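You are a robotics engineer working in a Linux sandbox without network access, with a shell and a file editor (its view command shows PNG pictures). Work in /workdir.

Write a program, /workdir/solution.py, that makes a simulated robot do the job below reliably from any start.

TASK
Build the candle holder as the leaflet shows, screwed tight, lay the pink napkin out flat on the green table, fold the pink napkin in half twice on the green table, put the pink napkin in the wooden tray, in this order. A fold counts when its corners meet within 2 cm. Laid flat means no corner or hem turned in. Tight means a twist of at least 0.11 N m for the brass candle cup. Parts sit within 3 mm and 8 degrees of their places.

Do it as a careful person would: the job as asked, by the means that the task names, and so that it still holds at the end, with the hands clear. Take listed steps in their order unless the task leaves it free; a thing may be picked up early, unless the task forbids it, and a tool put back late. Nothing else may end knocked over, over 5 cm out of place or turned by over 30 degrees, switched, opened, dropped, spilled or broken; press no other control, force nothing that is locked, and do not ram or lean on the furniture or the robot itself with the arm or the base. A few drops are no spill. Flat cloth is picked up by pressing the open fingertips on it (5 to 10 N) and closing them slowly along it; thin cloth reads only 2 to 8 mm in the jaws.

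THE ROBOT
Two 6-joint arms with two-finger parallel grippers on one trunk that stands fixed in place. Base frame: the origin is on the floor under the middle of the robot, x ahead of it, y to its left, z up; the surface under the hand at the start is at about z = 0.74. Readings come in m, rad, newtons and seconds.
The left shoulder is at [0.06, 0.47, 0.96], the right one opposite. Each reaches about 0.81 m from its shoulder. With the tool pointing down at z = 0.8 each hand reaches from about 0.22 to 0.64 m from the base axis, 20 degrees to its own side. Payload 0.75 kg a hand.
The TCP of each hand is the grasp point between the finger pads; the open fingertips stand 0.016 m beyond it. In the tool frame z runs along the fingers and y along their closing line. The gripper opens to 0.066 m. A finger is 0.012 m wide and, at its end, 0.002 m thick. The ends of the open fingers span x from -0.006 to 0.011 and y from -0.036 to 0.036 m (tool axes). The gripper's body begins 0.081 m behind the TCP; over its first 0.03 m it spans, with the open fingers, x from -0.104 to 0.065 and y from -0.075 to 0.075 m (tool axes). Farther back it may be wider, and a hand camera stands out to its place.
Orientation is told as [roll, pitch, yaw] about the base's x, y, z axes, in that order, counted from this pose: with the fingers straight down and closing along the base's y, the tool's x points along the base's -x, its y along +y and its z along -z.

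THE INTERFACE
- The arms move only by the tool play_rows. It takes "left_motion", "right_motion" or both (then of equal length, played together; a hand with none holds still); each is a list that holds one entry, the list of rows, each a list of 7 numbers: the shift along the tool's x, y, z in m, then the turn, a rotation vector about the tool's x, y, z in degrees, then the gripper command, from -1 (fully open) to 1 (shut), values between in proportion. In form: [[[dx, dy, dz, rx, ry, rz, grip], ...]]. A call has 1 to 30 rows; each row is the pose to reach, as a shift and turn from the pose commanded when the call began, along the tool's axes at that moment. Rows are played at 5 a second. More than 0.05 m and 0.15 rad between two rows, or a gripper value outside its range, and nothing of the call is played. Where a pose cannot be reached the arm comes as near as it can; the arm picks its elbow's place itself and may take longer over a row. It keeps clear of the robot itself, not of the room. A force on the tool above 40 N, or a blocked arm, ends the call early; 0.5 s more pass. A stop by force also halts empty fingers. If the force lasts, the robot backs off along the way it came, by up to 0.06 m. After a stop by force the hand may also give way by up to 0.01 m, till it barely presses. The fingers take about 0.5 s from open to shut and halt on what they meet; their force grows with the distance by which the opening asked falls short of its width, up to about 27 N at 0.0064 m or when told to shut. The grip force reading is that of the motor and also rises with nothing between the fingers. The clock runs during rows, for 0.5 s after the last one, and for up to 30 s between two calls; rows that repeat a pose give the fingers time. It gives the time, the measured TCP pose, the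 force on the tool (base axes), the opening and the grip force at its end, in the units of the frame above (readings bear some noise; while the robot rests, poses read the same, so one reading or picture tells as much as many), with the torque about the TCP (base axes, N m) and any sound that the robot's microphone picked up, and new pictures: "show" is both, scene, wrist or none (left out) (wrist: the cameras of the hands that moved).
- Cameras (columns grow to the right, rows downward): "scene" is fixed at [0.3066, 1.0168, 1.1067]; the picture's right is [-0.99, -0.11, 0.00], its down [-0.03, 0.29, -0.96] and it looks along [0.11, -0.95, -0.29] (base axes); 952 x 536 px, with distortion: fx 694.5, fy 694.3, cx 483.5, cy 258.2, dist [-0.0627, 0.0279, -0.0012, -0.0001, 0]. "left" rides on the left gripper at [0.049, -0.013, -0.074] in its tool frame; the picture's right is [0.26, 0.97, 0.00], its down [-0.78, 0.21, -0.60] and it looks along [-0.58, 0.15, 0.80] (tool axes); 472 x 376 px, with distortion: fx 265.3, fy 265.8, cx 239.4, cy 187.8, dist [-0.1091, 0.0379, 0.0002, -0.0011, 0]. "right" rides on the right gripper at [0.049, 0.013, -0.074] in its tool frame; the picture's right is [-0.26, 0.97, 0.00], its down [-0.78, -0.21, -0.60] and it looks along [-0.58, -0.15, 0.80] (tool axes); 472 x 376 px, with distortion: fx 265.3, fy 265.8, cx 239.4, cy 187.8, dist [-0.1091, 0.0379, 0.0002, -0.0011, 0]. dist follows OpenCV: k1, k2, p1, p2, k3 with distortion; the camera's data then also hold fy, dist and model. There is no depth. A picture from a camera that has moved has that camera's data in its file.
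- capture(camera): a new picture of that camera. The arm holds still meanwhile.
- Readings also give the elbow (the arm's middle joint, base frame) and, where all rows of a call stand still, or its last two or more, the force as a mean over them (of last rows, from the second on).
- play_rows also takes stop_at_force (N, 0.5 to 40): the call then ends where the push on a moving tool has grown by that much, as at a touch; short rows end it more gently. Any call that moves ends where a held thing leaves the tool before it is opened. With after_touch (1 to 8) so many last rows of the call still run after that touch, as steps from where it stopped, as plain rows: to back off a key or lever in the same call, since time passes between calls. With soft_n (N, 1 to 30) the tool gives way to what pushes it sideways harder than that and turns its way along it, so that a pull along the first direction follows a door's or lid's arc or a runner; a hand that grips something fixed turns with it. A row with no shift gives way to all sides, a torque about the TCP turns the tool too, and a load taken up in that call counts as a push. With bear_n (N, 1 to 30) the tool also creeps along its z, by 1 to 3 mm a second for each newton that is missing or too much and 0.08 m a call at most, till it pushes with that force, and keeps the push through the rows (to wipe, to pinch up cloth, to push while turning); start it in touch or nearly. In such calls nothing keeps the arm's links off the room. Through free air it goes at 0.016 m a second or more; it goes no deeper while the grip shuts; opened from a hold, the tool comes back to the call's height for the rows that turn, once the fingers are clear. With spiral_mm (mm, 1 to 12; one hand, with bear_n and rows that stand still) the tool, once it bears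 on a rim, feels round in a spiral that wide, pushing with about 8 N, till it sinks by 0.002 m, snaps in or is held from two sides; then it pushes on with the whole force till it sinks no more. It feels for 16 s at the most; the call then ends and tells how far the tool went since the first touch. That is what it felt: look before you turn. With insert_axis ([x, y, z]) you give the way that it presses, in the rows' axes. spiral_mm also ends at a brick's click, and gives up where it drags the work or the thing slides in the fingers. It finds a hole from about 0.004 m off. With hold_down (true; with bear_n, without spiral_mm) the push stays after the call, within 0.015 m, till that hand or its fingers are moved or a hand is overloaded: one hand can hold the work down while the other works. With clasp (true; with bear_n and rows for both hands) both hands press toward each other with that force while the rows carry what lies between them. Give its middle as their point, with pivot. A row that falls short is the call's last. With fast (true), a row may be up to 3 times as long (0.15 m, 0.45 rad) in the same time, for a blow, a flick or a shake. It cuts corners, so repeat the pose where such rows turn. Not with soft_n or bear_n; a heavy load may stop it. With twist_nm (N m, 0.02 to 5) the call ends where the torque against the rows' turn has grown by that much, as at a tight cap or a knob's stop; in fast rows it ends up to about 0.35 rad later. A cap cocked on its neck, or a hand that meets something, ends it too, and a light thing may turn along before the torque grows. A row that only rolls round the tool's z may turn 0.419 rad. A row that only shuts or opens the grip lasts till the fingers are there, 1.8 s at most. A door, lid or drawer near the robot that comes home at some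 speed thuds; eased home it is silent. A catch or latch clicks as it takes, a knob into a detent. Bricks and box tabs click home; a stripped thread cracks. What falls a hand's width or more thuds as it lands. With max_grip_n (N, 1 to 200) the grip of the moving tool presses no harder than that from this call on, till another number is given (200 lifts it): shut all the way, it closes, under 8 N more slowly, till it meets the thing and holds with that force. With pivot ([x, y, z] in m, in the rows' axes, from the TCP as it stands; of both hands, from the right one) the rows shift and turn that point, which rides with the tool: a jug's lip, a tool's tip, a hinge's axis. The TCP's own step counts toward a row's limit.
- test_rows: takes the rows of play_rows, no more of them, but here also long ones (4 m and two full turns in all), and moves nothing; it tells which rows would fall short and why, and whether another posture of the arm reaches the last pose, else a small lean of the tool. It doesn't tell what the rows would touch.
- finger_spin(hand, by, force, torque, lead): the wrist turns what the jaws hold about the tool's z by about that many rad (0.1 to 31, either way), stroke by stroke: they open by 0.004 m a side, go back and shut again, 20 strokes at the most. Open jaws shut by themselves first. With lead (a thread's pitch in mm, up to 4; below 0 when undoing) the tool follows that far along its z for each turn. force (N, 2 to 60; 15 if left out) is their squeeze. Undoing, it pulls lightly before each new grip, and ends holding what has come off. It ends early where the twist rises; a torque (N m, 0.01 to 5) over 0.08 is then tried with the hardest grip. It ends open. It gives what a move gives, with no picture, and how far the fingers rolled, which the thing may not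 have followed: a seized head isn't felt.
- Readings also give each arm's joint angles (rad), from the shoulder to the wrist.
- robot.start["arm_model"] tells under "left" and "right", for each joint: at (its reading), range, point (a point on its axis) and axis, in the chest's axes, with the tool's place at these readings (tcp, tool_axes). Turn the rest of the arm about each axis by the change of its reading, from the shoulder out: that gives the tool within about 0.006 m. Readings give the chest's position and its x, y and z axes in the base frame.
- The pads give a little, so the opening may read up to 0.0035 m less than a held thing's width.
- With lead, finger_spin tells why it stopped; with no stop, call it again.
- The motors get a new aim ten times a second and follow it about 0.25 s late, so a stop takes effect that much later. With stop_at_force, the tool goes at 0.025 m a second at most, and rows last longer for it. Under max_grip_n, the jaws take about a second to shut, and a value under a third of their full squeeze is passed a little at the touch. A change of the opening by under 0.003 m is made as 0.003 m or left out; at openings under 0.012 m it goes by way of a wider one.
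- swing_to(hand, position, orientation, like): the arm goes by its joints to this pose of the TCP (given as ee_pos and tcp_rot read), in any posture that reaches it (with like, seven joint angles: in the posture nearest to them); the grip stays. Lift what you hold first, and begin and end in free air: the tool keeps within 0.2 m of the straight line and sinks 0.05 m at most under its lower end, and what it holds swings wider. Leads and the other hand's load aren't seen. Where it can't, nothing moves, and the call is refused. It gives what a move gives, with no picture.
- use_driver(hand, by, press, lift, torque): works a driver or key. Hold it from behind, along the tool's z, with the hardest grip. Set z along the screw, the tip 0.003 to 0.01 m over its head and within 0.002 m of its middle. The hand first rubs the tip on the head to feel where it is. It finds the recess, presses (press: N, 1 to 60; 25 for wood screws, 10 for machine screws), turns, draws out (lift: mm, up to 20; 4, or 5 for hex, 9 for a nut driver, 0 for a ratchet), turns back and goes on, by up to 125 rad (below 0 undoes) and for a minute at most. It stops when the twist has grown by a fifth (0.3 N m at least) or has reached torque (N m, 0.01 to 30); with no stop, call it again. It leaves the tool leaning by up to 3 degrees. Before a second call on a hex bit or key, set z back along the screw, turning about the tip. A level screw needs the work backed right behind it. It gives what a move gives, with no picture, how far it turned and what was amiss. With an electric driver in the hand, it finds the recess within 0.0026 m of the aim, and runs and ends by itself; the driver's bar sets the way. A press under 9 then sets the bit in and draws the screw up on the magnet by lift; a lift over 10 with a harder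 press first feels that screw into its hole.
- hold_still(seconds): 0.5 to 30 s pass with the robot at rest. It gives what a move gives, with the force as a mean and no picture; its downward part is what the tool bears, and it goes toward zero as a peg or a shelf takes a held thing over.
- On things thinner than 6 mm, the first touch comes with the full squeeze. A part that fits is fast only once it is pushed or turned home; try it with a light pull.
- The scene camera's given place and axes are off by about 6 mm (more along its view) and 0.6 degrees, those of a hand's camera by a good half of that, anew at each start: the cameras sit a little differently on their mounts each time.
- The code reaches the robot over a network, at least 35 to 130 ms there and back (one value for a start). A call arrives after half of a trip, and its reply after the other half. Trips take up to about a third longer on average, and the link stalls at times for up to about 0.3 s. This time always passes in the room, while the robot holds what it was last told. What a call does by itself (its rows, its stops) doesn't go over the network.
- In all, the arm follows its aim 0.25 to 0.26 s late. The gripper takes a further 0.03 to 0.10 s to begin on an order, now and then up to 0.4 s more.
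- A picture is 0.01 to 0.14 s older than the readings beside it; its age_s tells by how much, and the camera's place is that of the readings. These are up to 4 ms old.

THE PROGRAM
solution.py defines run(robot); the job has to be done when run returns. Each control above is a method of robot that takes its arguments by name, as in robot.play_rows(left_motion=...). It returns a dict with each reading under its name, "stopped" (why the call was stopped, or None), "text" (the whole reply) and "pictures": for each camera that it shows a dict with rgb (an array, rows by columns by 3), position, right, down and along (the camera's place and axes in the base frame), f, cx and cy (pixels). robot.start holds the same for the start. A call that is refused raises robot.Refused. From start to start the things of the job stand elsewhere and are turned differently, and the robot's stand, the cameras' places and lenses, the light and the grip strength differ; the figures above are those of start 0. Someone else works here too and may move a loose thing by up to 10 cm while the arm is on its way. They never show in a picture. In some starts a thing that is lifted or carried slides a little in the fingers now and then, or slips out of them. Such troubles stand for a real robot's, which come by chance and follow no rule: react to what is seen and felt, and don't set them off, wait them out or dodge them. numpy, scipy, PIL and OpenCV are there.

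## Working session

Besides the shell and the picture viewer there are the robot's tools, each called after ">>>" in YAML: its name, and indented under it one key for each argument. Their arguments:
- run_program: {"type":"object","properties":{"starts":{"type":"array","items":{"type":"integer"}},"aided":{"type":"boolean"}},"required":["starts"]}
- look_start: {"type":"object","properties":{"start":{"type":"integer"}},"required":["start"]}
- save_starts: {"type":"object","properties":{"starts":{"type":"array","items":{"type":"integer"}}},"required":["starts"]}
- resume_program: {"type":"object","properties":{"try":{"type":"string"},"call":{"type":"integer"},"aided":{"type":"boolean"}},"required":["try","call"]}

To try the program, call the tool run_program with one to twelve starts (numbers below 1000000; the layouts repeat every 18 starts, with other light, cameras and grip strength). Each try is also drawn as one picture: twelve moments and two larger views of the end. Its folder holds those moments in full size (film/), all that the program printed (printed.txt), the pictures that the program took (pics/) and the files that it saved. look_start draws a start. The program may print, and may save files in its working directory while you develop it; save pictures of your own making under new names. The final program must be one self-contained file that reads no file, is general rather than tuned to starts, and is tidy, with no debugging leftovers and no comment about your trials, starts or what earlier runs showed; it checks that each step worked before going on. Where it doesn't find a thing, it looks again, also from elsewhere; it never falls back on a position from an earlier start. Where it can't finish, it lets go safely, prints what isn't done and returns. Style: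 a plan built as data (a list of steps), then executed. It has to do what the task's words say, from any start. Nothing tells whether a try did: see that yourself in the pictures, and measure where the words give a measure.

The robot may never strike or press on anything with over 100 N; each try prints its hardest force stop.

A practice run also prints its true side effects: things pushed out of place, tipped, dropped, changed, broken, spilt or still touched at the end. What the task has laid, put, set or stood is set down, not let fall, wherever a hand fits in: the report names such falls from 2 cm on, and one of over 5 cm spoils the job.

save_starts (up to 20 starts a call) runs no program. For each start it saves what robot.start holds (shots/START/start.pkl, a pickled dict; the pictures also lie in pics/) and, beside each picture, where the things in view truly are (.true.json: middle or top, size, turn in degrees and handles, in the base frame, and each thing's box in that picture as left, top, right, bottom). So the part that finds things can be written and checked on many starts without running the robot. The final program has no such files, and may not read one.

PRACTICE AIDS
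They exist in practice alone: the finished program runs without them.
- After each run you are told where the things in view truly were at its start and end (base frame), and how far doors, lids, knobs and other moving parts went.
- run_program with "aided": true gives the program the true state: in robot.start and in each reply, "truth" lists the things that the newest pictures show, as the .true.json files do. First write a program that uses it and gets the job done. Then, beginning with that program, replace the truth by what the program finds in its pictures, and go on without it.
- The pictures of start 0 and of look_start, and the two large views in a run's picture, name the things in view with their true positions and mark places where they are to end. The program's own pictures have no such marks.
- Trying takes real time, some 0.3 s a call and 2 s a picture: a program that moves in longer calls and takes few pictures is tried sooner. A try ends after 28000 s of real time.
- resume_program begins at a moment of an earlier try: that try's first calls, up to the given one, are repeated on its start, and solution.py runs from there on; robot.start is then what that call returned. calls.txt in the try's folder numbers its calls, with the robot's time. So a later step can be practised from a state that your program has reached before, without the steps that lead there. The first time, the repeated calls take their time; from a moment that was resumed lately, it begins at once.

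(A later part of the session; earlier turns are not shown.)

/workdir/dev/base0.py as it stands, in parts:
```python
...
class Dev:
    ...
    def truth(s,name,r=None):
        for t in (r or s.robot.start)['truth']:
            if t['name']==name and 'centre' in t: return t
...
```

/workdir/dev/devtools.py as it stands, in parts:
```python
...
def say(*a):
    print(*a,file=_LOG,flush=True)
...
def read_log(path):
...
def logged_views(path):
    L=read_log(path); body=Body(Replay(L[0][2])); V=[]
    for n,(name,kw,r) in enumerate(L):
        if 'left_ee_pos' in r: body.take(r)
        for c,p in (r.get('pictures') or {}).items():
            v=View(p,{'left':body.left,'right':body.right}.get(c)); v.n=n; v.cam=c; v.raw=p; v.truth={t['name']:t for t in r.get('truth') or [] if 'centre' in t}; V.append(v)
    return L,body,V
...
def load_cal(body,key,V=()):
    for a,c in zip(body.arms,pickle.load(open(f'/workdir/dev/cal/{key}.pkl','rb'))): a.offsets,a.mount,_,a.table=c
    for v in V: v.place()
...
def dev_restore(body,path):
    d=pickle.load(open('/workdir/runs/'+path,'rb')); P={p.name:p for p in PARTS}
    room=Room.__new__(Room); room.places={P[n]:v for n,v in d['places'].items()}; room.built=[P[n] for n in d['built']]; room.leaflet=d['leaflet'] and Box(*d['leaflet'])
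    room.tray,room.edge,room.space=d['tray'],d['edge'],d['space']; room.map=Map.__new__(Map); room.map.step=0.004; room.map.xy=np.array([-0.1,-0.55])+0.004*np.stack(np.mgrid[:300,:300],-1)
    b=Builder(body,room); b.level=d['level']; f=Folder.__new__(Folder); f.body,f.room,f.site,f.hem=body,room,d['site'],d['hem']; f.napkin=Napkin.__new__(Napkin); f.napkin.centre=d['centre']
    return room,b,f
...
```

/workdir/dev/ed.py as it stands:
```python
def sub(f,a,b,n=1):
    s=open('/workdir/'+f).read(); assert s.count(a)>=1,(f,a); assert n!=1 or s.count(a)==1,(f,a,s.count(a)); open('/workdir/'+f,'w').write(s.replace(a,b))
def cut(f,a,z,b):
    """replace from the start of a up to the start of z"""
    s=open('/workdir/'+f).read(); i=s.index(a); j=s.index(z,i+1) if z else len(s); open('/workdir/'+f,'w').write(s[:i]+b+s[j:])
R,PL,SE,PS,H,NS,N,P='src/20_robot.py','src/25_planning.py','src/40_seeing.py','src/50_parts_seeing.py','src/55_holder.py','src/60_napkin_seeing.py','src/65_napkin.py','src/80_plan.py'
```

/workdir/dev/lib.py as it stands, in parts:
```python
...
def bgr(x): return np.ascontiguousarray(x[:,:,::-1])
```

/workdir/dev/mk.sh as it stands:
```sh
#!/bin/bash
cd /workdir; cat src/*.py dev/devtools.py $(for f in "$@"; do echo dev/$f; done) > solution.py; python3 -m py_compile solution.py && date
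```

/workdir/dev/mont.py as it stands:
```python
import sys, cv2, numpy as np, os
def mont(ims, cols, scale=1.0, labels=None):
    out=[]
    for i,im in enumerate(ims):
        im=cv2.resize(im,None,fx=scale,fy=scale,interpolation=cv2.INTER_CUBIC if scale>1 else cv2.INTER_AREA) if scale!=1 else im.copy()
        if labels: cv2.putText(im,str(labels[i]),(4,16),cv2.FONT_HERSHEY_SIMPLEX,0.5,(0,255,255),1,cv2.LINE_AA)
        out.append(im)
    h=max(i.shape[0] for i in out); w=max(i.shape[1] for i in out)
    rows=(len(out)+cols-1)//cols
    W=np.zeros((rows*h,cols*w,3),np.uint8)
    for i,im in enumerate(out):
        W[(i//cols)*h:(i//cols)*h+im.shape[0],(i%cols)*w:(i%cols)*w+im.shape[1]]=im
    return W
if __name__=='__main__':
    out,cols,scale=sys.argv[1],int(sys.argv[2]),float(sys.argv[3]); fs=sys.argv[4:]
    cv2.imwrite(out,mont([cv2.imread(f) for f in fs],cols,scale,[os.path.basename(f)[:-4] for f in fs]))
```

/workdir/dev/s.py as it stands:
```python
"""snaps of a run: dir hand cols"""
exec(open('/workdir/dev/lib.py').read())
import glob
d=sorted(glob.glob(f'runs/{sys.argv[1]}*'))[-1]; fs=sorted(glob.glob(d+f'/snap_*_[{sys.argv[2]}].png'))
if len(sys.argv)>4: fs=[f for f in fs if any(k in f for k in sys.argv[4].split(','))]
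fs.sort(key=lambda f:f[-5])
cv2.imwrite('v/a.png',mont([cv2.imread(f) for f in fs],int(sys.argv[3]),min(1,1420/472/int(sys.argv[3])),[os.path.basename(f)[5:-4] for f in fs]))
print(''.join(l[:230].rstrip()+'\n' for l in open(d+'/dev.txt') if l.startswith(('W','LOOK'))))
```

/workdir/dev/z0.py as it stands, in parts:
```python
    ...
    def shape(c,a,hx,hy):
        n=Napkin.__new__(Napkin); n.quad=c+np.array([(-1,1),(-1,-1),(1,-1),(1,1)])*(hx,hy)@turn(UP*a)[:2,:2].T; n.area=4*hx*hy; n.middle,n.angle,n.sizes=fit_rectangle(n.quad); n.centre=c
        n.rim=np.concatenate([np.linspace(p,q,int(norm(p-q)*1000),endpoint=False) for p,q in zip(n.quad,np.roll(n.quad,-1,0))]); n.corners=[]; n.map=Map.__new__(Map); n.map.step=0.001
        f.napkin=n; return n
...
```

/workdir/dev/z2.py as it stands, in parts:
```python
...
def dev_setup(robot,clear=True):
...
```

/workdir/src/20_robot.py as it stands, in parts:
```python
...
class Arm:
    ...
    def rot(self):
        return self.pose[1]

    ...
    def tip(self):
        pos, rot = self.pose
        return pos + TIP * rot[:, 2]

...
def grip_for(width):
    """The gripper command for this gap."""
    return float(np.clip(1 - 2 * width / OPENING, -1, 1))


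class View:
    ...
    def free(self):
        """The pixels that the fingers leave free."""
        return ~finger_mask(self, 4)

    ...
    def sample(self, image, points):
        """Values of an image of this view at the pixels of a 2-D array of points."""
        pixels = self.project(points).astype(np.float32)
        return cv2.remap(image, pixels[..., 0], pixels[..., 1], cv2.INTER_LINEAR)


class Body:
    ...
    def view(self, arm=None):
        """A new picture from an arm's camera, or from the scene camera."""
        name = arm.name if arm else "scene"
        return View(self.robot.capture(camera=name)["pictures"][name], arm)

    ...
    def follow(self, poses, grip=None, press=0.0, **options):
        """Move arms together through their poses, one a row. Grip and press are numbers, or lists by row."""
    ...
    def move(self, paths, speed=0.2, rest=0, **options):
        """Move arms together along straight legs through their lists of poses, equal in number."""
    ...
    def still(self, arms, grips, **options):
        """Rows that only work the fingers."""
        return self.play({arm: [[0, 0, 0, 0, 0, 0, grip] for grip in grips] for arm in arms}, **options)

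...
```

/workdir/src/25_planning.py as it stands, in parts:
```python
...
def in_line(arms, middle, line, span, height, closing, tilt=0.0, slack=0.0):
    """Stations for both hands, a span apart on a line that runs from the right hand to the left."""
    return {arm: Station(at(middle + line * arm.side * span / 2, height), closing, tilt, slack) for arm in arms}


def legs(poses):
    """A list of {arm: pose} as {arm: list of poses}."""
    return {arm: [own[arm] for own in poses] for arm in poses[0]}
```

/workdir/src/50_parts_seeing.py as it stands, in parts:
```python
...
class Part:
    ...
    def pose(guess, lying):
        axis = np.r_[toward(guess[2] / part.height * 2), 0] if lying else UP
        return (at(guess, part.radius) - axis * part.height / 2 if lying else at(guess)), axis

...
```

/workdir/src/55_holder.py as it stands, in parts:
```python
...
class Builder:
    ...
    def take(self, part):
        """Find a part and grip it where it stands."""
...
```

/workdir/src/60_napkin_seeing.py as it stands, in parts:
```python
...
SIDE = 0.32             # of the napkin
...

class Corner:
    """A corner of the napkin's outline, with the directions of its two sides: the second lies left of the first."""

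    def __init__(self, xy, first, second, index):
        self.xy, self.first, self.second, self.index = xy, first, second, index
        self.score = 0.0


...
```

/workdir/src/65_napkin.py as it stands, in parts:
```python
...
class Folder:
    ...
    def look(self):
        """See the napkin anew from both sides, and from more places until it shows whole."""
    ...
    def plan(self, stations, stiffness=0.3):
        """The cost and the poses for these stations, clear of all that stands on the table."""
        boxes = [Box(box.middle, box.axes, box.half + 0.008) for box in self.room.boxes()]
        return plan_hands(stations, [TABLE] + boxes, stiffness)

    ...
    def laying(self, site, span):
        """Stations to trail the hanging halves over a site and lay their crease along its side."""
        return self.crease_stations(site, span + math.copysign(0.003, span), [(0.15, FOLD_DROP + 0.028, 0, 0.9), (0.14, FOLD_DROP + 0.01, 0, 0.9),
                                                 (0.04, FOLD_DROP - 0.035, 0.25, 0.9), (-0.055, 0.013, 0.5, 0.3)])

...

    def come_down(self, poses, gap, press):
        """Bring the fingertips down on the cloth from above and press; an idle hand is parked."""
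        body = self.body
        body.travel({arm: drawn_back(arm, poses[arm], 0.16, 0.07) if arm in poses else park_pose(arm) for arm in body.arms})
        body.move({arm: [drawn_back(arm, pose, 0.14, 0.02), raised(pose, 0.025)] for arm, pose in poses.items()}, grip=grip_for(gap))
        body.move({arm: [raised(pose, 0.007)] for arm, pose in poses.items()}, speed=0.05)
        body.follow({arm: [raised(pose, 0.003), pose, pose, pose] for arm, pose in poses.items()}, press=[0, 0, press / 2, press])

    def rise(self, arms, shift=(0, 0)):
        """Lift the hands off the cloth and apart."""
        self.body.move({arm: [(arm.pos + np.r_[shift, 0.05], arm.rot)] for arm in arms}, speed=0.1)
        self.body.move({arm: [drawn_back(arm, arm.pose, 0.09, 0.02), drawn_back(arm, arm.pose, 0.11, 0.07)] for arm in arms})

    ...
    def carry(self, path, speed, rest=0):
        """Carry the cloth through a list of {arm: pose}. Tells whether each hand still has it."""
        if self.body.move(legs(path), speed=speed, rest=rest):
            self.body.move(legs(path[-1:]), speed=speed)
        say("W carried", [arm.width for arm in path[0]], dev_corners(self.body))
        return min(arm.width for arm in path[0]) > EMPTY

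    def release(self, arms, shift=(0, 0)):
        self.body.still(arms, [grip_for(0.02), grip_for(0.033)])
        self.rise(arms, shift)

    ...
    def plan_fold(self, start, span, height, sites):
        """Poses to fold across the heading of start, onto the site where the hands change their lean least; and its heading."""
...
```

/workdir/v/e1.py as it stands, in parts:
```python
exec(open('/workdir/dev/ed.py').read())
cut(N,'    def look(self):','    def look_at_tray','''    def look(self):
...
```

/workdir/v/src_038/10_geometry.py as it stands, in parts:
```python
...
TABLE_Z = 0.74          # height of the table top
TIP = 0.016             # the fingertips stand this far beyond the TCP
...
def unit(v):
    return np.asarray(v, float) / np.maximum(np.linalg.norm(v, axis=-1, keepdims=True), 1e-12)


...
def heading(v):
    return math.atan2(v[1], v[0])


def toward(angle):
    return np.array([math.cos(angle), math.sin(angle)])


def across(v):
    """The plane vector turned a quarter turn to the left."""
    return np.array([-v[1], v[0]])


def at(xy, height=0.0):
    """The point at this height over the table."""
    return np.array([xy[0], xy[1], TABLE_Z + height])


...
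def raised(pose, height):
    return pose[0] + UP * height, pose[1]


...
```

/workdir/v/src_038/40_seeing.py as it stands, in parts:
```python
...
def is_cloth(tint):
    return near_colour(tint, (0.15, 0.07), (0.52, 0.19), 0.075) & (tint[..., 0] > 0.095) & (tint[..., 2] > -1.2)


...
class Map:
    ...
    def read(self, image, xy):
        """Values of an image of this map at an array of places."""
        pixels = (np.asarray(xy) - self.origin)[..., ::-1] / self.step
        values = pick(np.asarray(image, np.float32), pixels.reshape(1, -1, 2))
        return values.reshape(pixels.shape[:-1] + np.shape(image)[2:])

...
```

View /workdir/v/a.png

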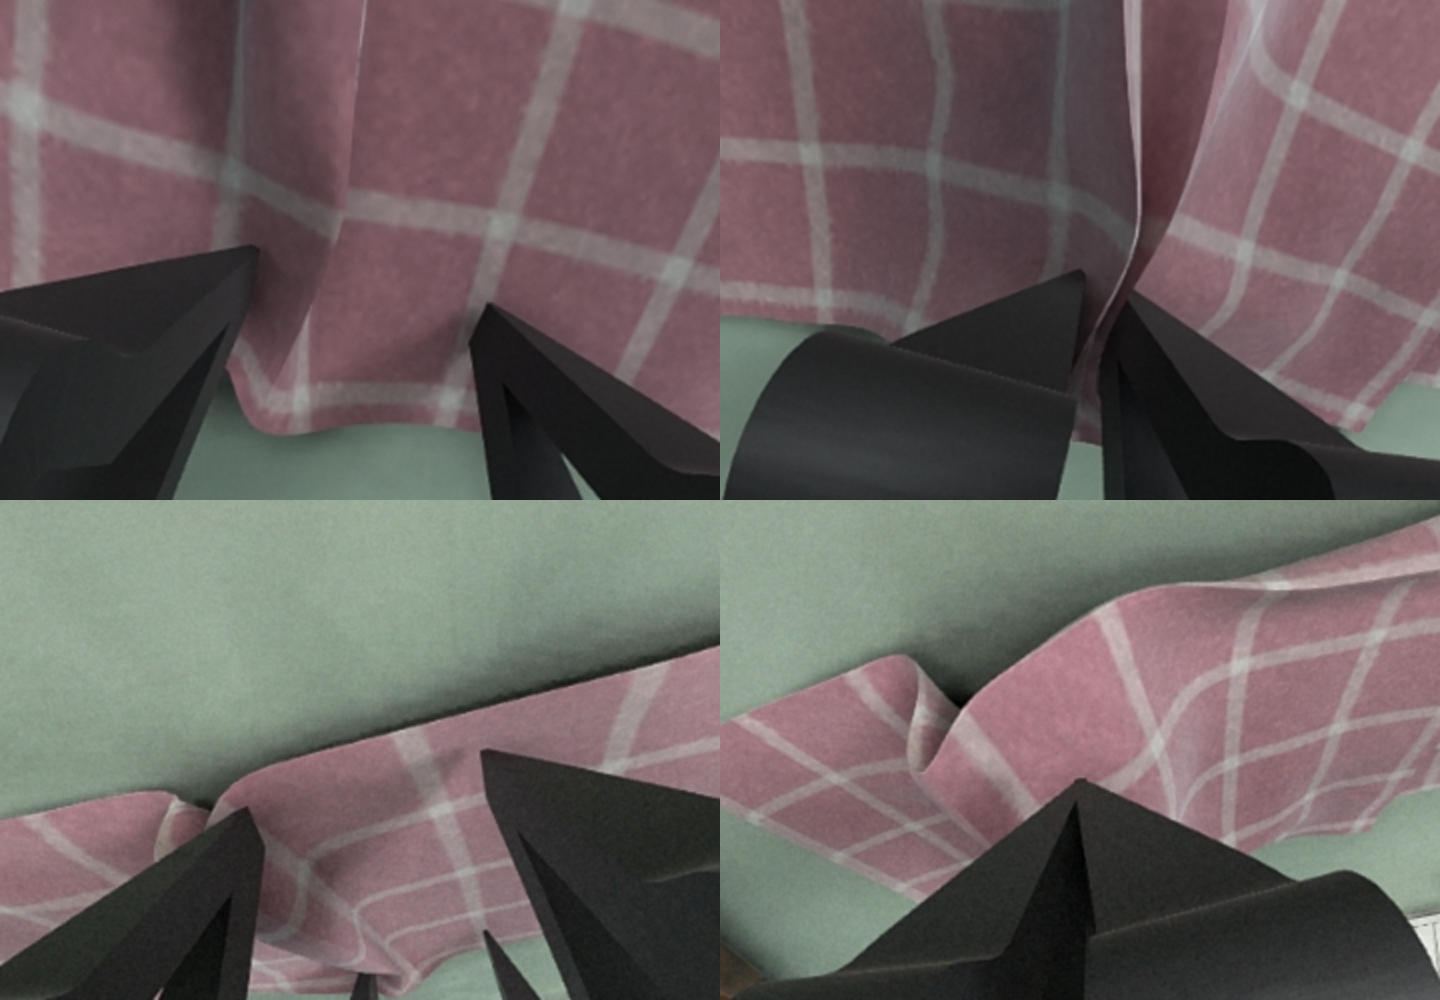

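```bash
cd /workdir; cat dev/lib.py; cat src/40_seeing.py; cat > dev/s2.py <<'EOF'
"""orthomaps of close-ups with the true centre line: run start n..."""
exec(open('/workdir/dev/lib.py').read())
L,b,V=logged_views(f'runs/{sys.argv[1]}_start{sys.argv[2]}'); load_cal(b,sys.argv[2],V); ims=[]; names=[]
for n in sys.argv[3:]:
    v=[v for v in V if v.n==int(n)][0]; c=np.array(v.truth['pink napkin']['own_corners'])[:,:2]
    k=int(n)
    while 'left_ee_pos' not in L[k][2]: k-=1
    b.take(L[k][2]); tip=v.arm.tip; g=np.stack(np.mgrid[:400,:400],-1)[::-1,::-1]*0.0004-0.08+tip[:2]
    im=bgr(v.sample(v.rgb,np.dstack([g,np.full((400,400),TABLE_Z+0.002)]))); P=lambda xy:tuple(np.round(399-(np.asarray(xy)-tip[:2]+0.08)[::-1]/0.0004).astype(int).tolist())
    l,r=(c[0]+c[3])/2,(c[1]+c[2])/2; m=(l+r)/2; u=unit(l-r); w=across(u)
    for o in (-0.08,-0.04,0,0.04,0.08): cv2.line(im,P(m+o*u-0.2*w),P(m+o*u+0.2*w),(0,255,255) if o==0 else (255,200,0),1)
    cv2.line(im,P(l),P(r),(255,200,0),1)
    for s in (-1,1): cv2.circle(im,P((tip+s*v.arm.rot[:,1]*v.arm.width/2)[:2]),3,(0,255,0),-1)
    ims.append(im); names.append(n)
cv2.imwrite('v/a.png',mont(ims,4,0.87,names))
EOF
python3 dev/s2.py 041 22 9 10 20 21
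```

```text
import glob
exec(''.join(open(f).read() for f in sorted(glob.glob('/workdir/src/*.py'))+['/workdir/dev/devtools.py']))
import sys; sys.path.insert(0,"/workdir/dev")
from mont import mont
def bgr(x): return np.ascontiguousarray(x[:,:,::-1])
# --------------------------------------------------------------------------------------------
# Seeing: colours, and the table top from above
# --------------------------------------------------------------------------------------------

def log_colour(rgb):
    """Red over green, blue over green and brightness, as logarithms."""
    logs = np.log(cv2.GaussianBlur(rgb.astype(np.float32), (0, 0), 0.6) + 4)
    return np.stack([logs[..., 0] - logs[..., 1], logs[..., 2] - logs[..., 1], logs.mean(2)], -1)


def table_colour(views):
    """The log colour of the green table, as the camera of these views renders it."""
    modes = []
    for view in views:
        colours = log_colour(view.rgb)[view.free]
        colours = colours[(colours[:, :2].sum(1) < -0.04) & (colours[:, 2] > np.percentile(colours[:, 2], 30))]
        if len(colours) > 5000:
            counts, reds, blues = np.histogram2d(colours[:, 0], colours[:, 1], 100, [[-0.5, 0.5]] * 2)
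            i, j = np.unravel_index(cv2.GaussianBlur(counts, (0, 0), 1.5).argmax(), counts.shape)
            near = np.linalg.norm(colours[:, :2] - [reds[i] + 0.005, blues[j] + 0.005], axis=1) < 0.04
            modes.append(np.median(colours[near], 0))
    if not modes:
        raise Failed("the green table is not in view")
    return np.median(modes, 0).astype(np.float32)


def near_colour(tint, first, last, within):
    """Which pixels lie within this distance of the stretch of hues from first to last."""
    line = np.subtract(last, first)
    share = np.clip((tint[..., :2] - first) @ line / max(line @ line, 1e-9), 0, 1)
    return np.linalg.norm(tint[..., :2] - first - share[..., None] * line, axis=-1) < within


def is_table(tint):
    return near_colour(tint, (0, 0), (0.02, 0), 0.07) & (tint[..., 2] > -0.9)


def is_pink(tint):
    return near_colour(tint, (0.38, 0.16), (0.5, 0.19), 0.065)


def is_cloth(tint):
    return near_colour(tint, (0.15, 0.07), (0.52, 0.19), 0.075) & (tint[..., 0] > 0.095) & (tint[..., 2] > -1.2)


def disc(radius):
    return cv2.getStructuringElement(cv2.MORPH_ELLIPSE, (2 * radius + 1,) * 2)


def grown(mask, radius):
    """The mask grown by this many pixels, or shrunk if they are below zero."""
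    return (cv2.dilate if radius > 0 else cv2.erode)(mask.astype(np.uint8), disc(abs(radius))) > 0


class Map:
    """A square of a level over the table as seen from above; rows run along x and columns along y."""

    def __init__(self, views, centre, half, height=0.001, step=0.001):
        self.step, self.origin = step, np.asarray(centre)[:2] - half
        count = round(2 * half / step)
        self.xy = self.origin + step * np.stack(np.mgrid[:count, :count], -1)
        points = np.dstack([self.xy, np.full((count, count), TABLE_Z + height)])
        self.tints = np.array([view.sample(view.tint, points) for view in views])
        self.seen = np.array([view.sample(view.free.astype(np.float32), points) > 0.99 for view in views])
        sharpness = np.array([(view.pos[2] - TABLE_Z) / np.linalg.norm(points - view.pos, axis=-1) ** 3 for view in views])
        self.best = (sharpness * self.seen).argmax(0)
        self.tint = np.take_along_axis(self.tints, self.best[None, ..., None], 0)[0]
        self.known = self.seen.any(0)

    def anywhere(self, test):
        """The pixels that pass a colour test in at least one view."""
        return np.any([test(tint) & seen for tint, seen in zip(self.tints, self.seen)], 0)

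    def read(self, image, xy):
        """Values of an image of this map at an array of places."""
        pixels = (np.asarray(xy) - self.origin)[..., ::-1] / self.step
        values = pick(np.asarray(image, np.float32), pixels.reshape(1, -1, 2))
        return values.reshape(pixels.shape[:-1] + np.shape(image)[2:])

    def outline(self, mask):
        """The places along the rim of the mask's largest patch, counterclockwise, one step apart."""
        contours = cv2.findContours(mask.astype(np.uint8), cv2.RETR_EXTERNAL, cv2.CHAIN_APPROX_NONE)[0]
        rim = self.origin + self.step * max(contours, key=cv2.contourArea)[:, 0, ::-1]
        if cv2.contourArea(rim.astype(np.float32), True) < 0:
            rim = rim[::-1]
        rim = sum(np.roll(rim, k, 0) for k in range(-2, 3)) / 5
        rim = np.r_[rim, rim[:1]]
        way = np.r_[0, np.cumsum(np.linalg.norm(np.diff(rim, axis=0), axis=1))]
        return np.stack([np.interp(np.arange(0, way[-1], self.step), way, rim[:, k]) for k in (0, 1)], 1)
```

View /workdir/v/a.png

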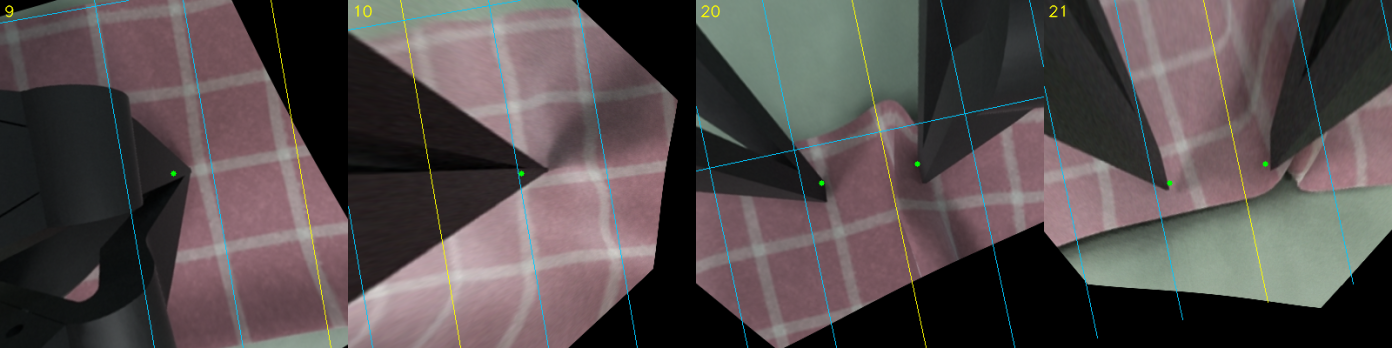

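```bash
cd /workdir; cat > dev/z5.py <<'EOF'
def snap(body,tag,arms=()):
    for a in arms:
        v=body.view(a); cv2.imwrite(f'snap_{body.robot.n:03d}_{tag}_{a.name[0]}.png',v.rgb[...,::-1])
    t=body.robot.truth['pink napkin']
    say('W',tag,[[round(x*1000) for x in (c[0],c[1],c[2]-TABLE_Z)] for c in t['own_corners']] if arms else '','top',round(1000*(t['top_z']-TABLE_Z)),[((a.tip-at((0,0)))*1000).round().astype(int).tolist() for a in body.arms],[a.width for a in body.arms],[round(a.force[2]) for a in body.arms])
def ridge(f,mid,ang,gap,press,span,push,shift=0):
    body=f.body; mid=mid+shift*toward(ang)
    poses=f.plan([in_line(body.arms,mid,across(toward(ang)),s,0.001,ang) for s in (span,span-2*push)],60)[1]
    f.come_down(poses[0],gap,press); snap(body,'pressed')
    body.move(legs(poses[1:]),speed=0.02,press=press); snap(body,'pushed',[body.left])
    f.rise(body.arms)
def fold2(f,middle,angle,width,inset=0.016,gap=0.066,press=7,stop=0.02,up=0.004,off=0,lay=False,step=0.004):
    body=f.body; side=1; middle=middle+off*across(toward(angle))
    start,span=(middle,angle-side*math.pi/2+math.pi),-(width-2*inset)
    sites=f.sites((SIDE/4,SIDE/4),0.07,[(0.40,0.03*side,math.pi)],lambda site:[f.laying(site,span)])
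    poses,ang=f.plan_fold(start,span,0.001,itertools.islice(sites,5)); p=poses[0]
    f.come_down(p,gap,press); snap(body,'down',body.arms)
    body.still(p,[grip_for(w) for w in np.arange(gap-step,stop-0.001,-step)]); snap(body,'gathered',body.arms)
    body.follow({arm:[pose,pose,raised(pose,up/2),raised(pose,up)] for arm,pose in p.items()},press=[press/2,press/4,0,0]); snap(body,'unloaded')
    if body.still(p,[grip_for(w) for w in np.r_[np.arange(stop-0.005,0.012,-0.005),0,0]]): body.still(p,[1,1])
    snap(body,'shut',body.arms)
    body.move(legs(poses[1:2]),speed=0.12,rest=4); snap(body,'hang',body.arms)
    if lay:
        f.carry(poses[2:-2],0.12,rest=3); f.carry(poses[-2:],0.12); f.release(body.arms,-0.015*toward(ang)); f.look()
def setup(robot,state):
    robot,body,room,b,f=dev_setup(robot); room,b,f=dev_restore(body,state); body.view()
    c=np.array(robot.truth['pink napkin']['own_corners'])[:,:2]; c=c[np.argsort(-c[:,1])]
    l,r=c[:2].mean(0),c[2:].mean(0); ang=heading(l-r)-math.pi/2
    k=int(open('/workdir/dev/count').read()); open('/workdir/dev/count','w').write(str(k+1))
    return robot,body,f,(l+r)/2-0.08*toward(ang),ang,k
EOF
cat > dev/z6.py <<'EOF'
def run(robot):
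    robot,body,f,mid,ang,k=setup(robot,'040_start22/state059.pkl')
    kw=[dict(),dict(off=0.006)][k]; say('W',kw)
    fold2(f,mid,ang,0.16,**kw)
EOF
echo 0 > dev/count; dev/mk.sh z2.py z5.py z6.py
```

```text
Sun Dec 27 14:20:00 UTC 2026
```

>>> resume_program:
  try: "040_start22"
  call: 59
  aided: true

```text
start 22: the program ran to its end; ended at 136 s after 17 calls; force stops 0; side effects: napkin is still touched; picture: runs/042_start22/film.png
truly, at the start (base frame, m): birch foot middle [0.448, 0.241, 0.769], turned 80.0 degrees; teal leaf collar middle [0.333, 0.473, 0.746], turned 74.0 degrees; red berry ring middle [0.464, 0.46, 0.746], turned 24.0 degrees; brass drip dish middle [0.306, 0.242, 0.745], turned 159.0 degrees; short red candle middle [0.473, 0.379, 0.777], turned -174.0 degrees; brass candle cup middle [0.539, 0.205, 0.755], turned -31.0 degrees; pink napkin middle [0.377, 0.057, 0.755], its own corners [[0.406, 0.096, 0.741], [0.459, 0.039, 0.744], [0.405, -0.079, 0.741], [0.29, 0.142, 0.741]], 33% lying open; green table top [0.555, 0.05, 0.74], turned -90.0 degrees; wooden tray top [0.515, -0.271, 0.745], turned -104.0 degrees; wooden tray middle [0.515, -0.271, 0.754], turned -104.0 degrees
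truly, at the end (base frame, m): birch foot middle [0.454, 0.353, 0.769], turned 75.0 degrees; teal leaf collar middle [0.333, 0.473, 0.746], turned 74.0 degrees; red berry ring middle [0.464, 0.46, 0.746], turned 24.0 degrees; brass drip dish middle [0.311, 0.332, 0.745], turned 153.0 degrees; short red candle middle [0.479, 0.404, 0.777], turned 162.0 degrees; brass candle cup middle [0.543, 0.319, 0.755], turned -32.0 degrees; pink napkin middle [0.391, 0.054, 0.836], its own corners [[0.473, 0.082, 0.764], [0.484, 0.04, 0.785], [0.391, 0.008, 0.741], [0.406, 0.098, 0.741]], 11% lying open; green table top [0.555, 0.05, 0.74], turned -90.0 degrees; wooden tray top [0.515, -0.271, 0.745], turned -104.0 degrees; candle holder leaflet middle [0.766, 0.241, 0.873], turned -82.0 degrees; wooden tray middle [0.515, -0.271, 0.754], turned -104.0 degrees
```

```bash
cd /workdir; cat dev/count; python3 dev/s.py 042 lr 4
```

```text
1W {}
W fold (array([0.4031, 0.0613]), 1.7397852311074278) (array([0.4 , 0.03]), 3.141592653589793) -0.128 [[0.1, 0.1, 0.1, 0.1, 0.1, 0.1, 0.1], [-0.5, -0.5, -0.5, -0.5, -0.5, -0.5, -0.5]]
W down [[454, 233, 10], [511, -81, 3], [507, -85, 1], [455, 232, 1]] top 13 [[467, 71, -2], [344, 53, 5]] [0.0658, 0.0658] [13, 10]
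W gathered [[458, 210, 10], [510, -59, 3], [506, -64, 1], [458, 211, 1]] top 23 [[467, 72, -2], [345, 52, 5]] [0.0207, 0.0213] [12, 11]
W unloaded  top 24 [[467, 72, 0], [345, 53, 7]] [0.023, 0.0207] [-4, -3]
W shut [[461, 213, 10], [495, -65, 3], [492, -68, 1], [461, 215, 1]] top 23 [[468, 72, -1], [345, 56, 8]] [0.0101, 0.0022] [-1, 0]
W hang [[473, 82, 24], [484, 40, 44], [391, 8, 1], [406, 98, 1]] top 191 [[468, 72, 169], [345, 51, 177]] [0.0101, 0.0022] [-5, -5]
```

View /workdir/v/a.png

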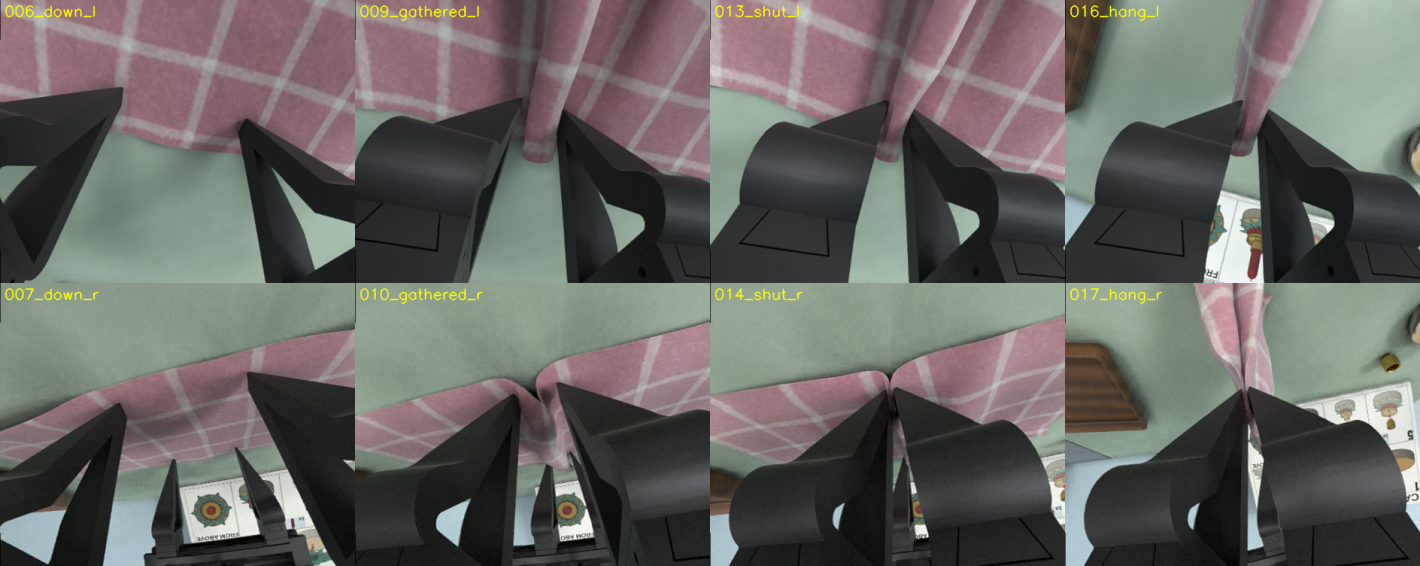

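```bash
cd /workdir; python3 - <<'EOF'
import cv2,numpy as np
d='runs/042_start22/snap_'
ims=[cv2.imread(d+n+'.png') for n in ('006_down_l','009_gathered_l','013_shut_l','016_hang_l','010_gathered_r','014_shut_r')]
ims=[cv2.resize(i[0:250,130:360],None,fx=2,fy=2,interpolation=cv2.INTER_CUBIC) for i in ims]
cv2.imwrite('v/a.png',np.vstack([np.hstack(ims[:3]),np.hstack(ims[3:])]))
EOF
python3 - <<'EOF'
exec(open('/workdir/dev/lib.py').read())
L=read_log('runs/042_start22')
for n,(name,kw,r) in enumerate(L):
    for t in r.get('truth') or []:
        if t['name']=='pink napkin' and n in (1,9,13,16): print(n,t)
EOF
```

```text
1 {'name': 'pink napkin', 'centre': [0.409, 0.062, 0.742], 'corners': [[0.301, 0.206, 0.752], [0.358, -0.11, 0.758], [0.511, -0.081, 0.743], [0.455, 0.234, 0.75]], 'top_z': 0.758, 'own_corners': [[0.455, 0.234, 0.75], [0.511, -0.081, 0.743], [0.507, -0.086, 0.741], [0.455, 0.232, 0.741]], 'lies_open': 0.5}
9 {'name': 'pink napkin', 'centre': [0.409, 0.061, 0.743], 'corners': [[0.302, 0.185, 0.745], [0.349, -0.091, 0.742], [0.51, -0.059, 0.743], [0.458, 0.211, 0.741]], 'top_z': 0.763, 'own_corners': [[0.458, 0.21, 0.75], [0.51, -0.059, 0.743], [0.506, -0.064, 0.741], [0.458, 0.211, 0.741]], 'lies_open': 0.44}
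13 {'name': 'pink napkin', 'centre': [0.406, 0.065, 0.743], 'corners': [[0.303, 0.189, 0.743], [0.332, -0.078, 0.741], [0.495, -0.065, 0.743], [0.461, 0.215, 0.741]], 'top_z': 0.763, 'own_corners': [[0.461, 0.213, 0.75], [0.495, -0.065, 0.743], [0.492, -0.068, 0.741], [0.461, 0.215, 0.741]], 'lies_open': 0.44}
16 {'name': 'pink napkin', 'centre': [0.391, 0.055, 0.836], 'corners': [[0.299, 0.037, 0.784], [0.484, 0.042, 0.784], [0.485, 0.076, 0.921], [0.319, 0.087, 0.772]], 'top_z': 0.931, 'own_corners': [[0.473, 0.083, 0.764], [0.484, 0.042, 0.784], [0.391, 0.008, 0.741], [0.406, 0.098, 0.741]], 'lies_open': 0.11}
```

View /workdir/v/a.png

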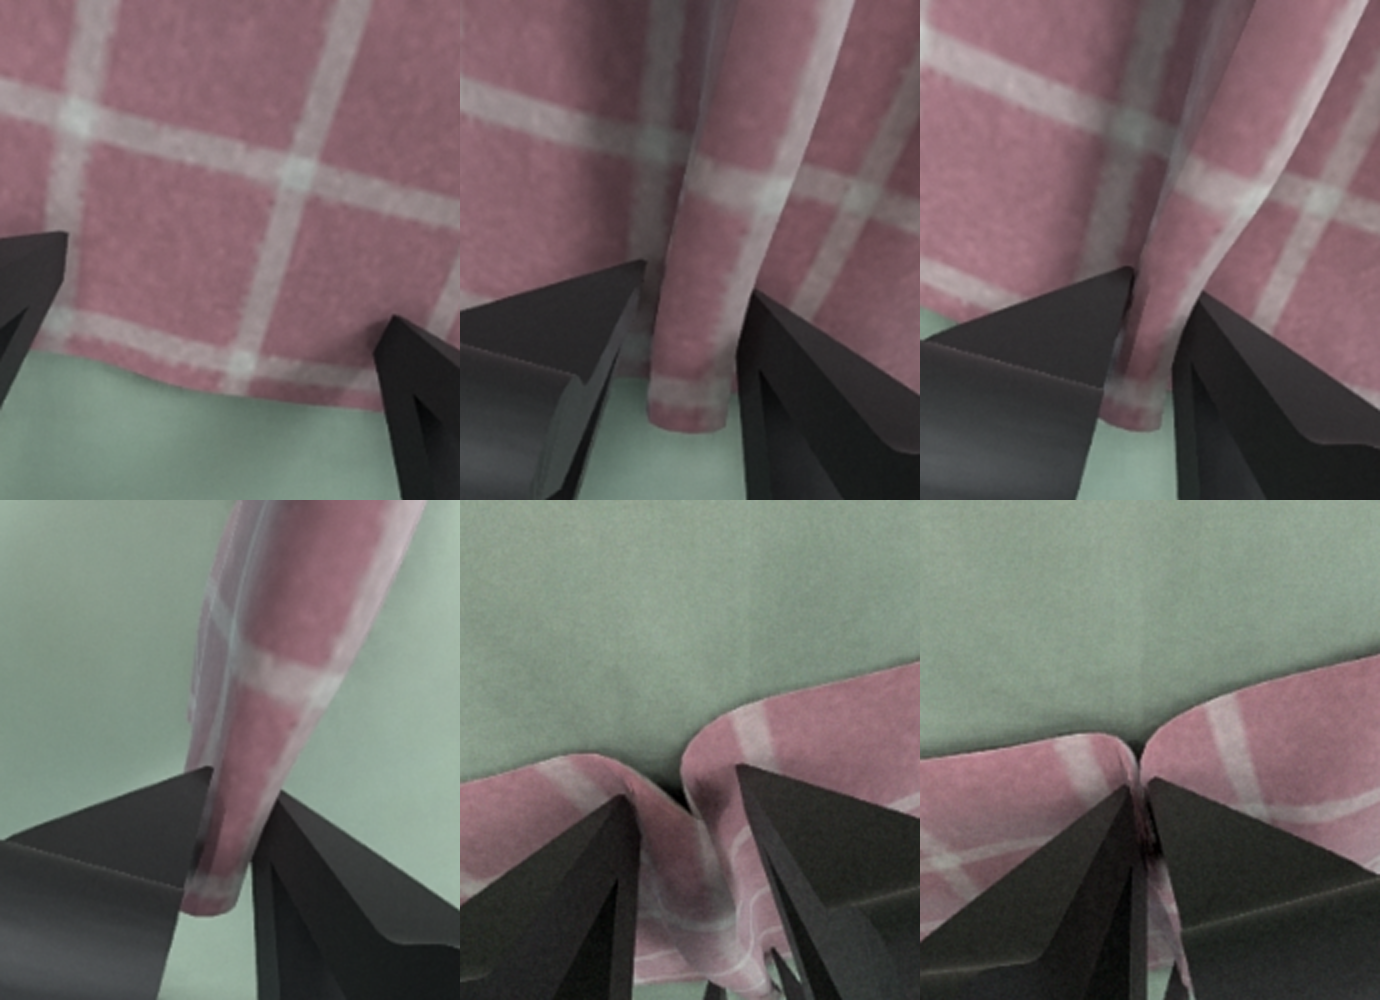

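```bash
cd /workdir; cat > dev/s3.py <<'EOF'
"""white line positions in material coordinates"""
exec(open('/workdir/dev/lib.py').read())
ims=[]
for s,n in (('11',54),('22',42),('33',189),('47',90)):
    L,b,V=logged_views(f'runs/040_start{s}'); load_cal(b,s,V); vs=[v for v in V if v.arm and n-2<v.n<=n]
    c=np.array(vs[-1].truth['pink napkin']['own_corners'])[:,:2]
    u,w=np.meshgrid(np.arange(-20,341)/320,np.arange(-20,341)/320,indexing='ij'); u=u[...,None]; w=w[...,None]
    g=c[0]*(1-u)*(1-w)+c[1]*u*(1-w)+c[2]*u*w+c[3]*(1-u)*w
    for v in vs:
        P=np.dstack([g,np.full(g.shape[:2],TABLE_Z+0.001)]); ims.append(bgr(v.sample(v.rgb,P))); t=v.sample(v.tint,P)[...,0]
        for p in (t[:,150:210].mean(1),t[150:210].mean(0)):
            edge=np.flatnonzero(p>0.2)[[0,-1]]-20
            q=np.convolve(p,np.ones(3)/3,'same'); m=[i-20 for i in range(edge[0]+22,edge[1]+18) if q[i]==q[max(i-10,edge[0]+22):min(i+11,edge[1]+18)].min() and q[i]<np.median(q[40:320])-0.03]
            print(s,v.cam,edge,m)
    del L,V
cv2.imwrite('v/a.png',mont(ims,4,0.98))
EOF
python3 dev/s3.py | sed 's/np.int64//g'
```

```text
11 left [ -4 316] [3, 43, 82, 122, 162, 201, 239, 279, 313]
11 left [  2 317] [8, 46, 85, 123, 162, 201, 240, 280, 314]
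11 right [ -3 315] [-1, 41, 80, 120, 159, 199, 238, 277, 312]
11 right [  4 319] [6, 48, 87, 125, 164, 203, 242, 282, 316]
22 left [ -6 311] [1, 40, 80, 119, 159, 198, 236, 276, 308]
22 left [  2 319] [9, 49, 87, 126, 164, 203, 243, 282, 316]
22 right [  1 318] [3, 48, 87, 127, 166, 205, 242, 279, 315]
22 right [  3 318] [9, 49, 87, 125, 163, 203, 242, 282, 315]
33 left [-20 314] [-3, 48, 86, 124, 161, 199, 238, 277, 311]
33 left [  1 312] [8, 46, 85, 123, 162, 199, 238, 275, 309]
33 right [-20 317] [0, 51, 89, 127, 164, 203, 242, 280, 314]
33 right [  5 321] [7, 50, 88, 127, 166, 206, 245, 283, 318]
47 left [ -2 316] [5, 44, 84, 123, 162, 201, 240, 279, 313]
47 left [  9 322] [16, 54, 92, 130, 168, 206, 245, 284, 319]
47 right [  4 321] [6, 49, 87, 126, 164, 205, 244, 283, 318]
47 right [  7 319] [9, 51, 90, 128, 165, 203, 242, 281, 316]
```

View /workdir/v/a.png

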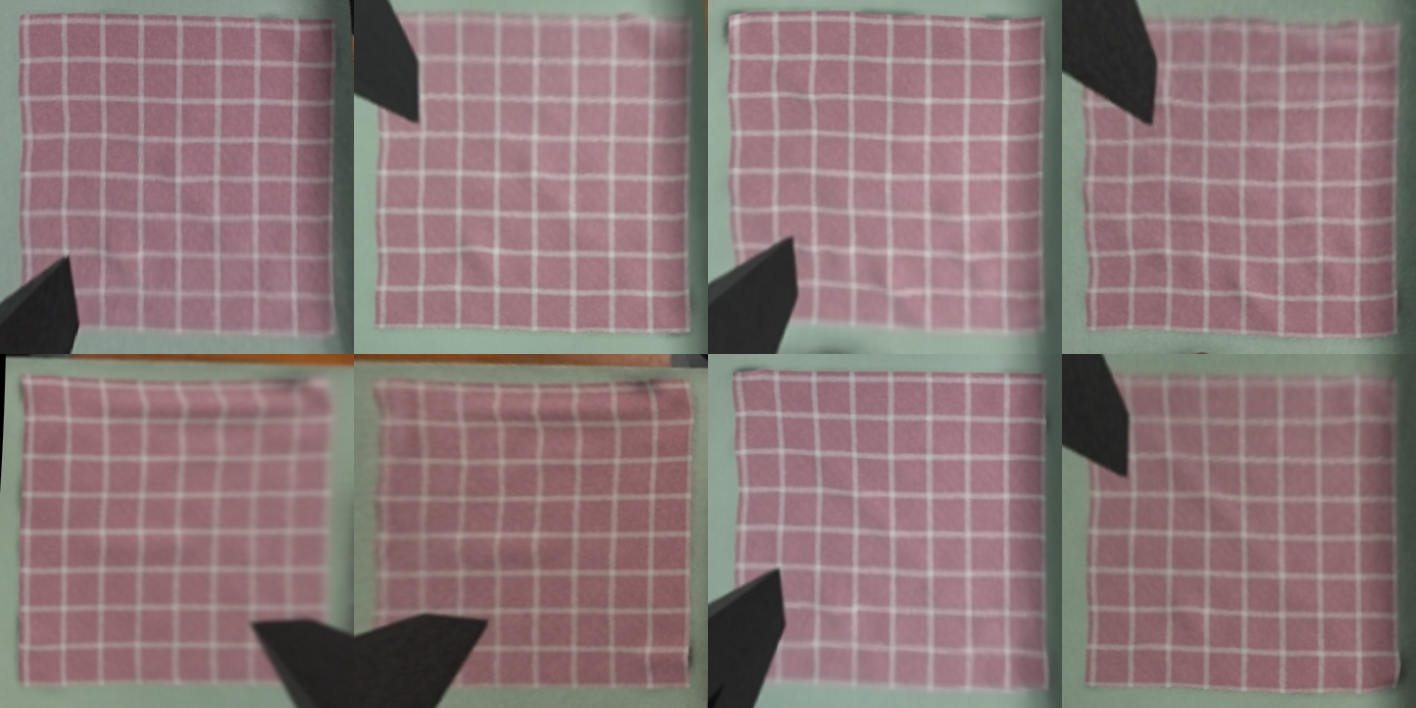

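```bash
cd /workdir; python3 - <<'EOF'
exec(open('/workdir/dev/ed.py').read())
sub(NS,'''class Corner:''','''def line_offset(view, xy, way):
    """How far in this direction from a place the nearest white line across it runs, or 0 if none shows."""
    offsets, along = np.arange(-0.017, 0.0171, 0.0005), np.arange(-0.03, 0.03, 0.001)
    places = xy + offsets[:, None, None] * way + along[:, None] * across(way)
    points = np.dstack([places, np.full(places.shape[:2], TABLE_Z + 0.003)])
    tint = view.sample(view.tint, points)
    good = (view.sample(view.free.astype(np.float32), points) > 0.99) & is_cloth(tint)
    good = good.mean(0) > 0.95
    if good.sum() < 8:
        return 0.0
    red = np.convolve(np.median(tint[:, good, 0], 1), np.ones(9) / 9, "valid")
    return offsets[4 + red.argmin()] if np.median(red) - red.min() > 0.05 else 0.0


class Corner:''')
sub(N,'''    def come_down(self, poses, gap, press):
        """Bring the fingertips down on the cloth from above and press; an idle hand is parked."""''','''    def onto_line(self, arm, pose):
        """The pose just below an arm's hand, shifted so that the nearest white line runs midway between its fingers."""
        way = unit(pose[1][:2, 1])
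        offset = line_offset(self.body.view(arm), (pose[0] + TIP * pose[1][:, 2])[:2], way)
        say("W line", arm.name, (offset * way).round(4))
        return pose[0] + np.r_[offset * way, 0], pose[1]

    def come_down(self, poses, gap, press, astride=False):
        """Bring the fingertips down on the cloth from above, astride a white line if asked, and press; an idle hand is parked."""''')
sub(N,'''        body.move({arm: [raised(pose, 0.007)] for arm, pose in poses.items()}, speed=0.05)
''','''        if astride:
            poses.update({arm: self.onto_line(arm, pose) for arm, pose in poses.items()})
        body.move({arm: [raised(pose, 0.007)] for arm, pose in poses.items()}, speed=0.05)
''')
EOF
sed -i 's/f.come_down(p,gap,press); snap/f.come_down(p,gap,press,True); say("W off",[(1000*(a.pos-q[0])).round() for a,q in p.items()]); snap/' dev/z5.py
cat > dev/z6.py <<'EOF'
def run(robot):
    robot,body,f,mid,ang,k=setup(robot,'040_start22/state059.pkl')
    kw=[dict(gap=0.056,stop=0.024,lay=True)][k]; say('W',kw)
    fold2(f,mid,ang,0.16,**kw)
EOF
python3 - <<'EOF'
exec(open('/workdir/dev/lib.py').read())
L,b,V=logged_views('runs/042_start22'); load_cal(b,'22',V)
for v in V:
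    if v.n in (6,7):
        b.take(L[5][2]); w=unit(v.arm.rot[:2,1]); print(v.cam,line_offset(v,v.arm.tip[:2],w)*w)
EOF
echo 0 > dev/count; dev/mk.sh z2.py z5.py z6.py
```

```text
left [-0.0007  0.0044]
right [-0.  0.]
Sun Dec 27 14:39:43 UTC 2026
```

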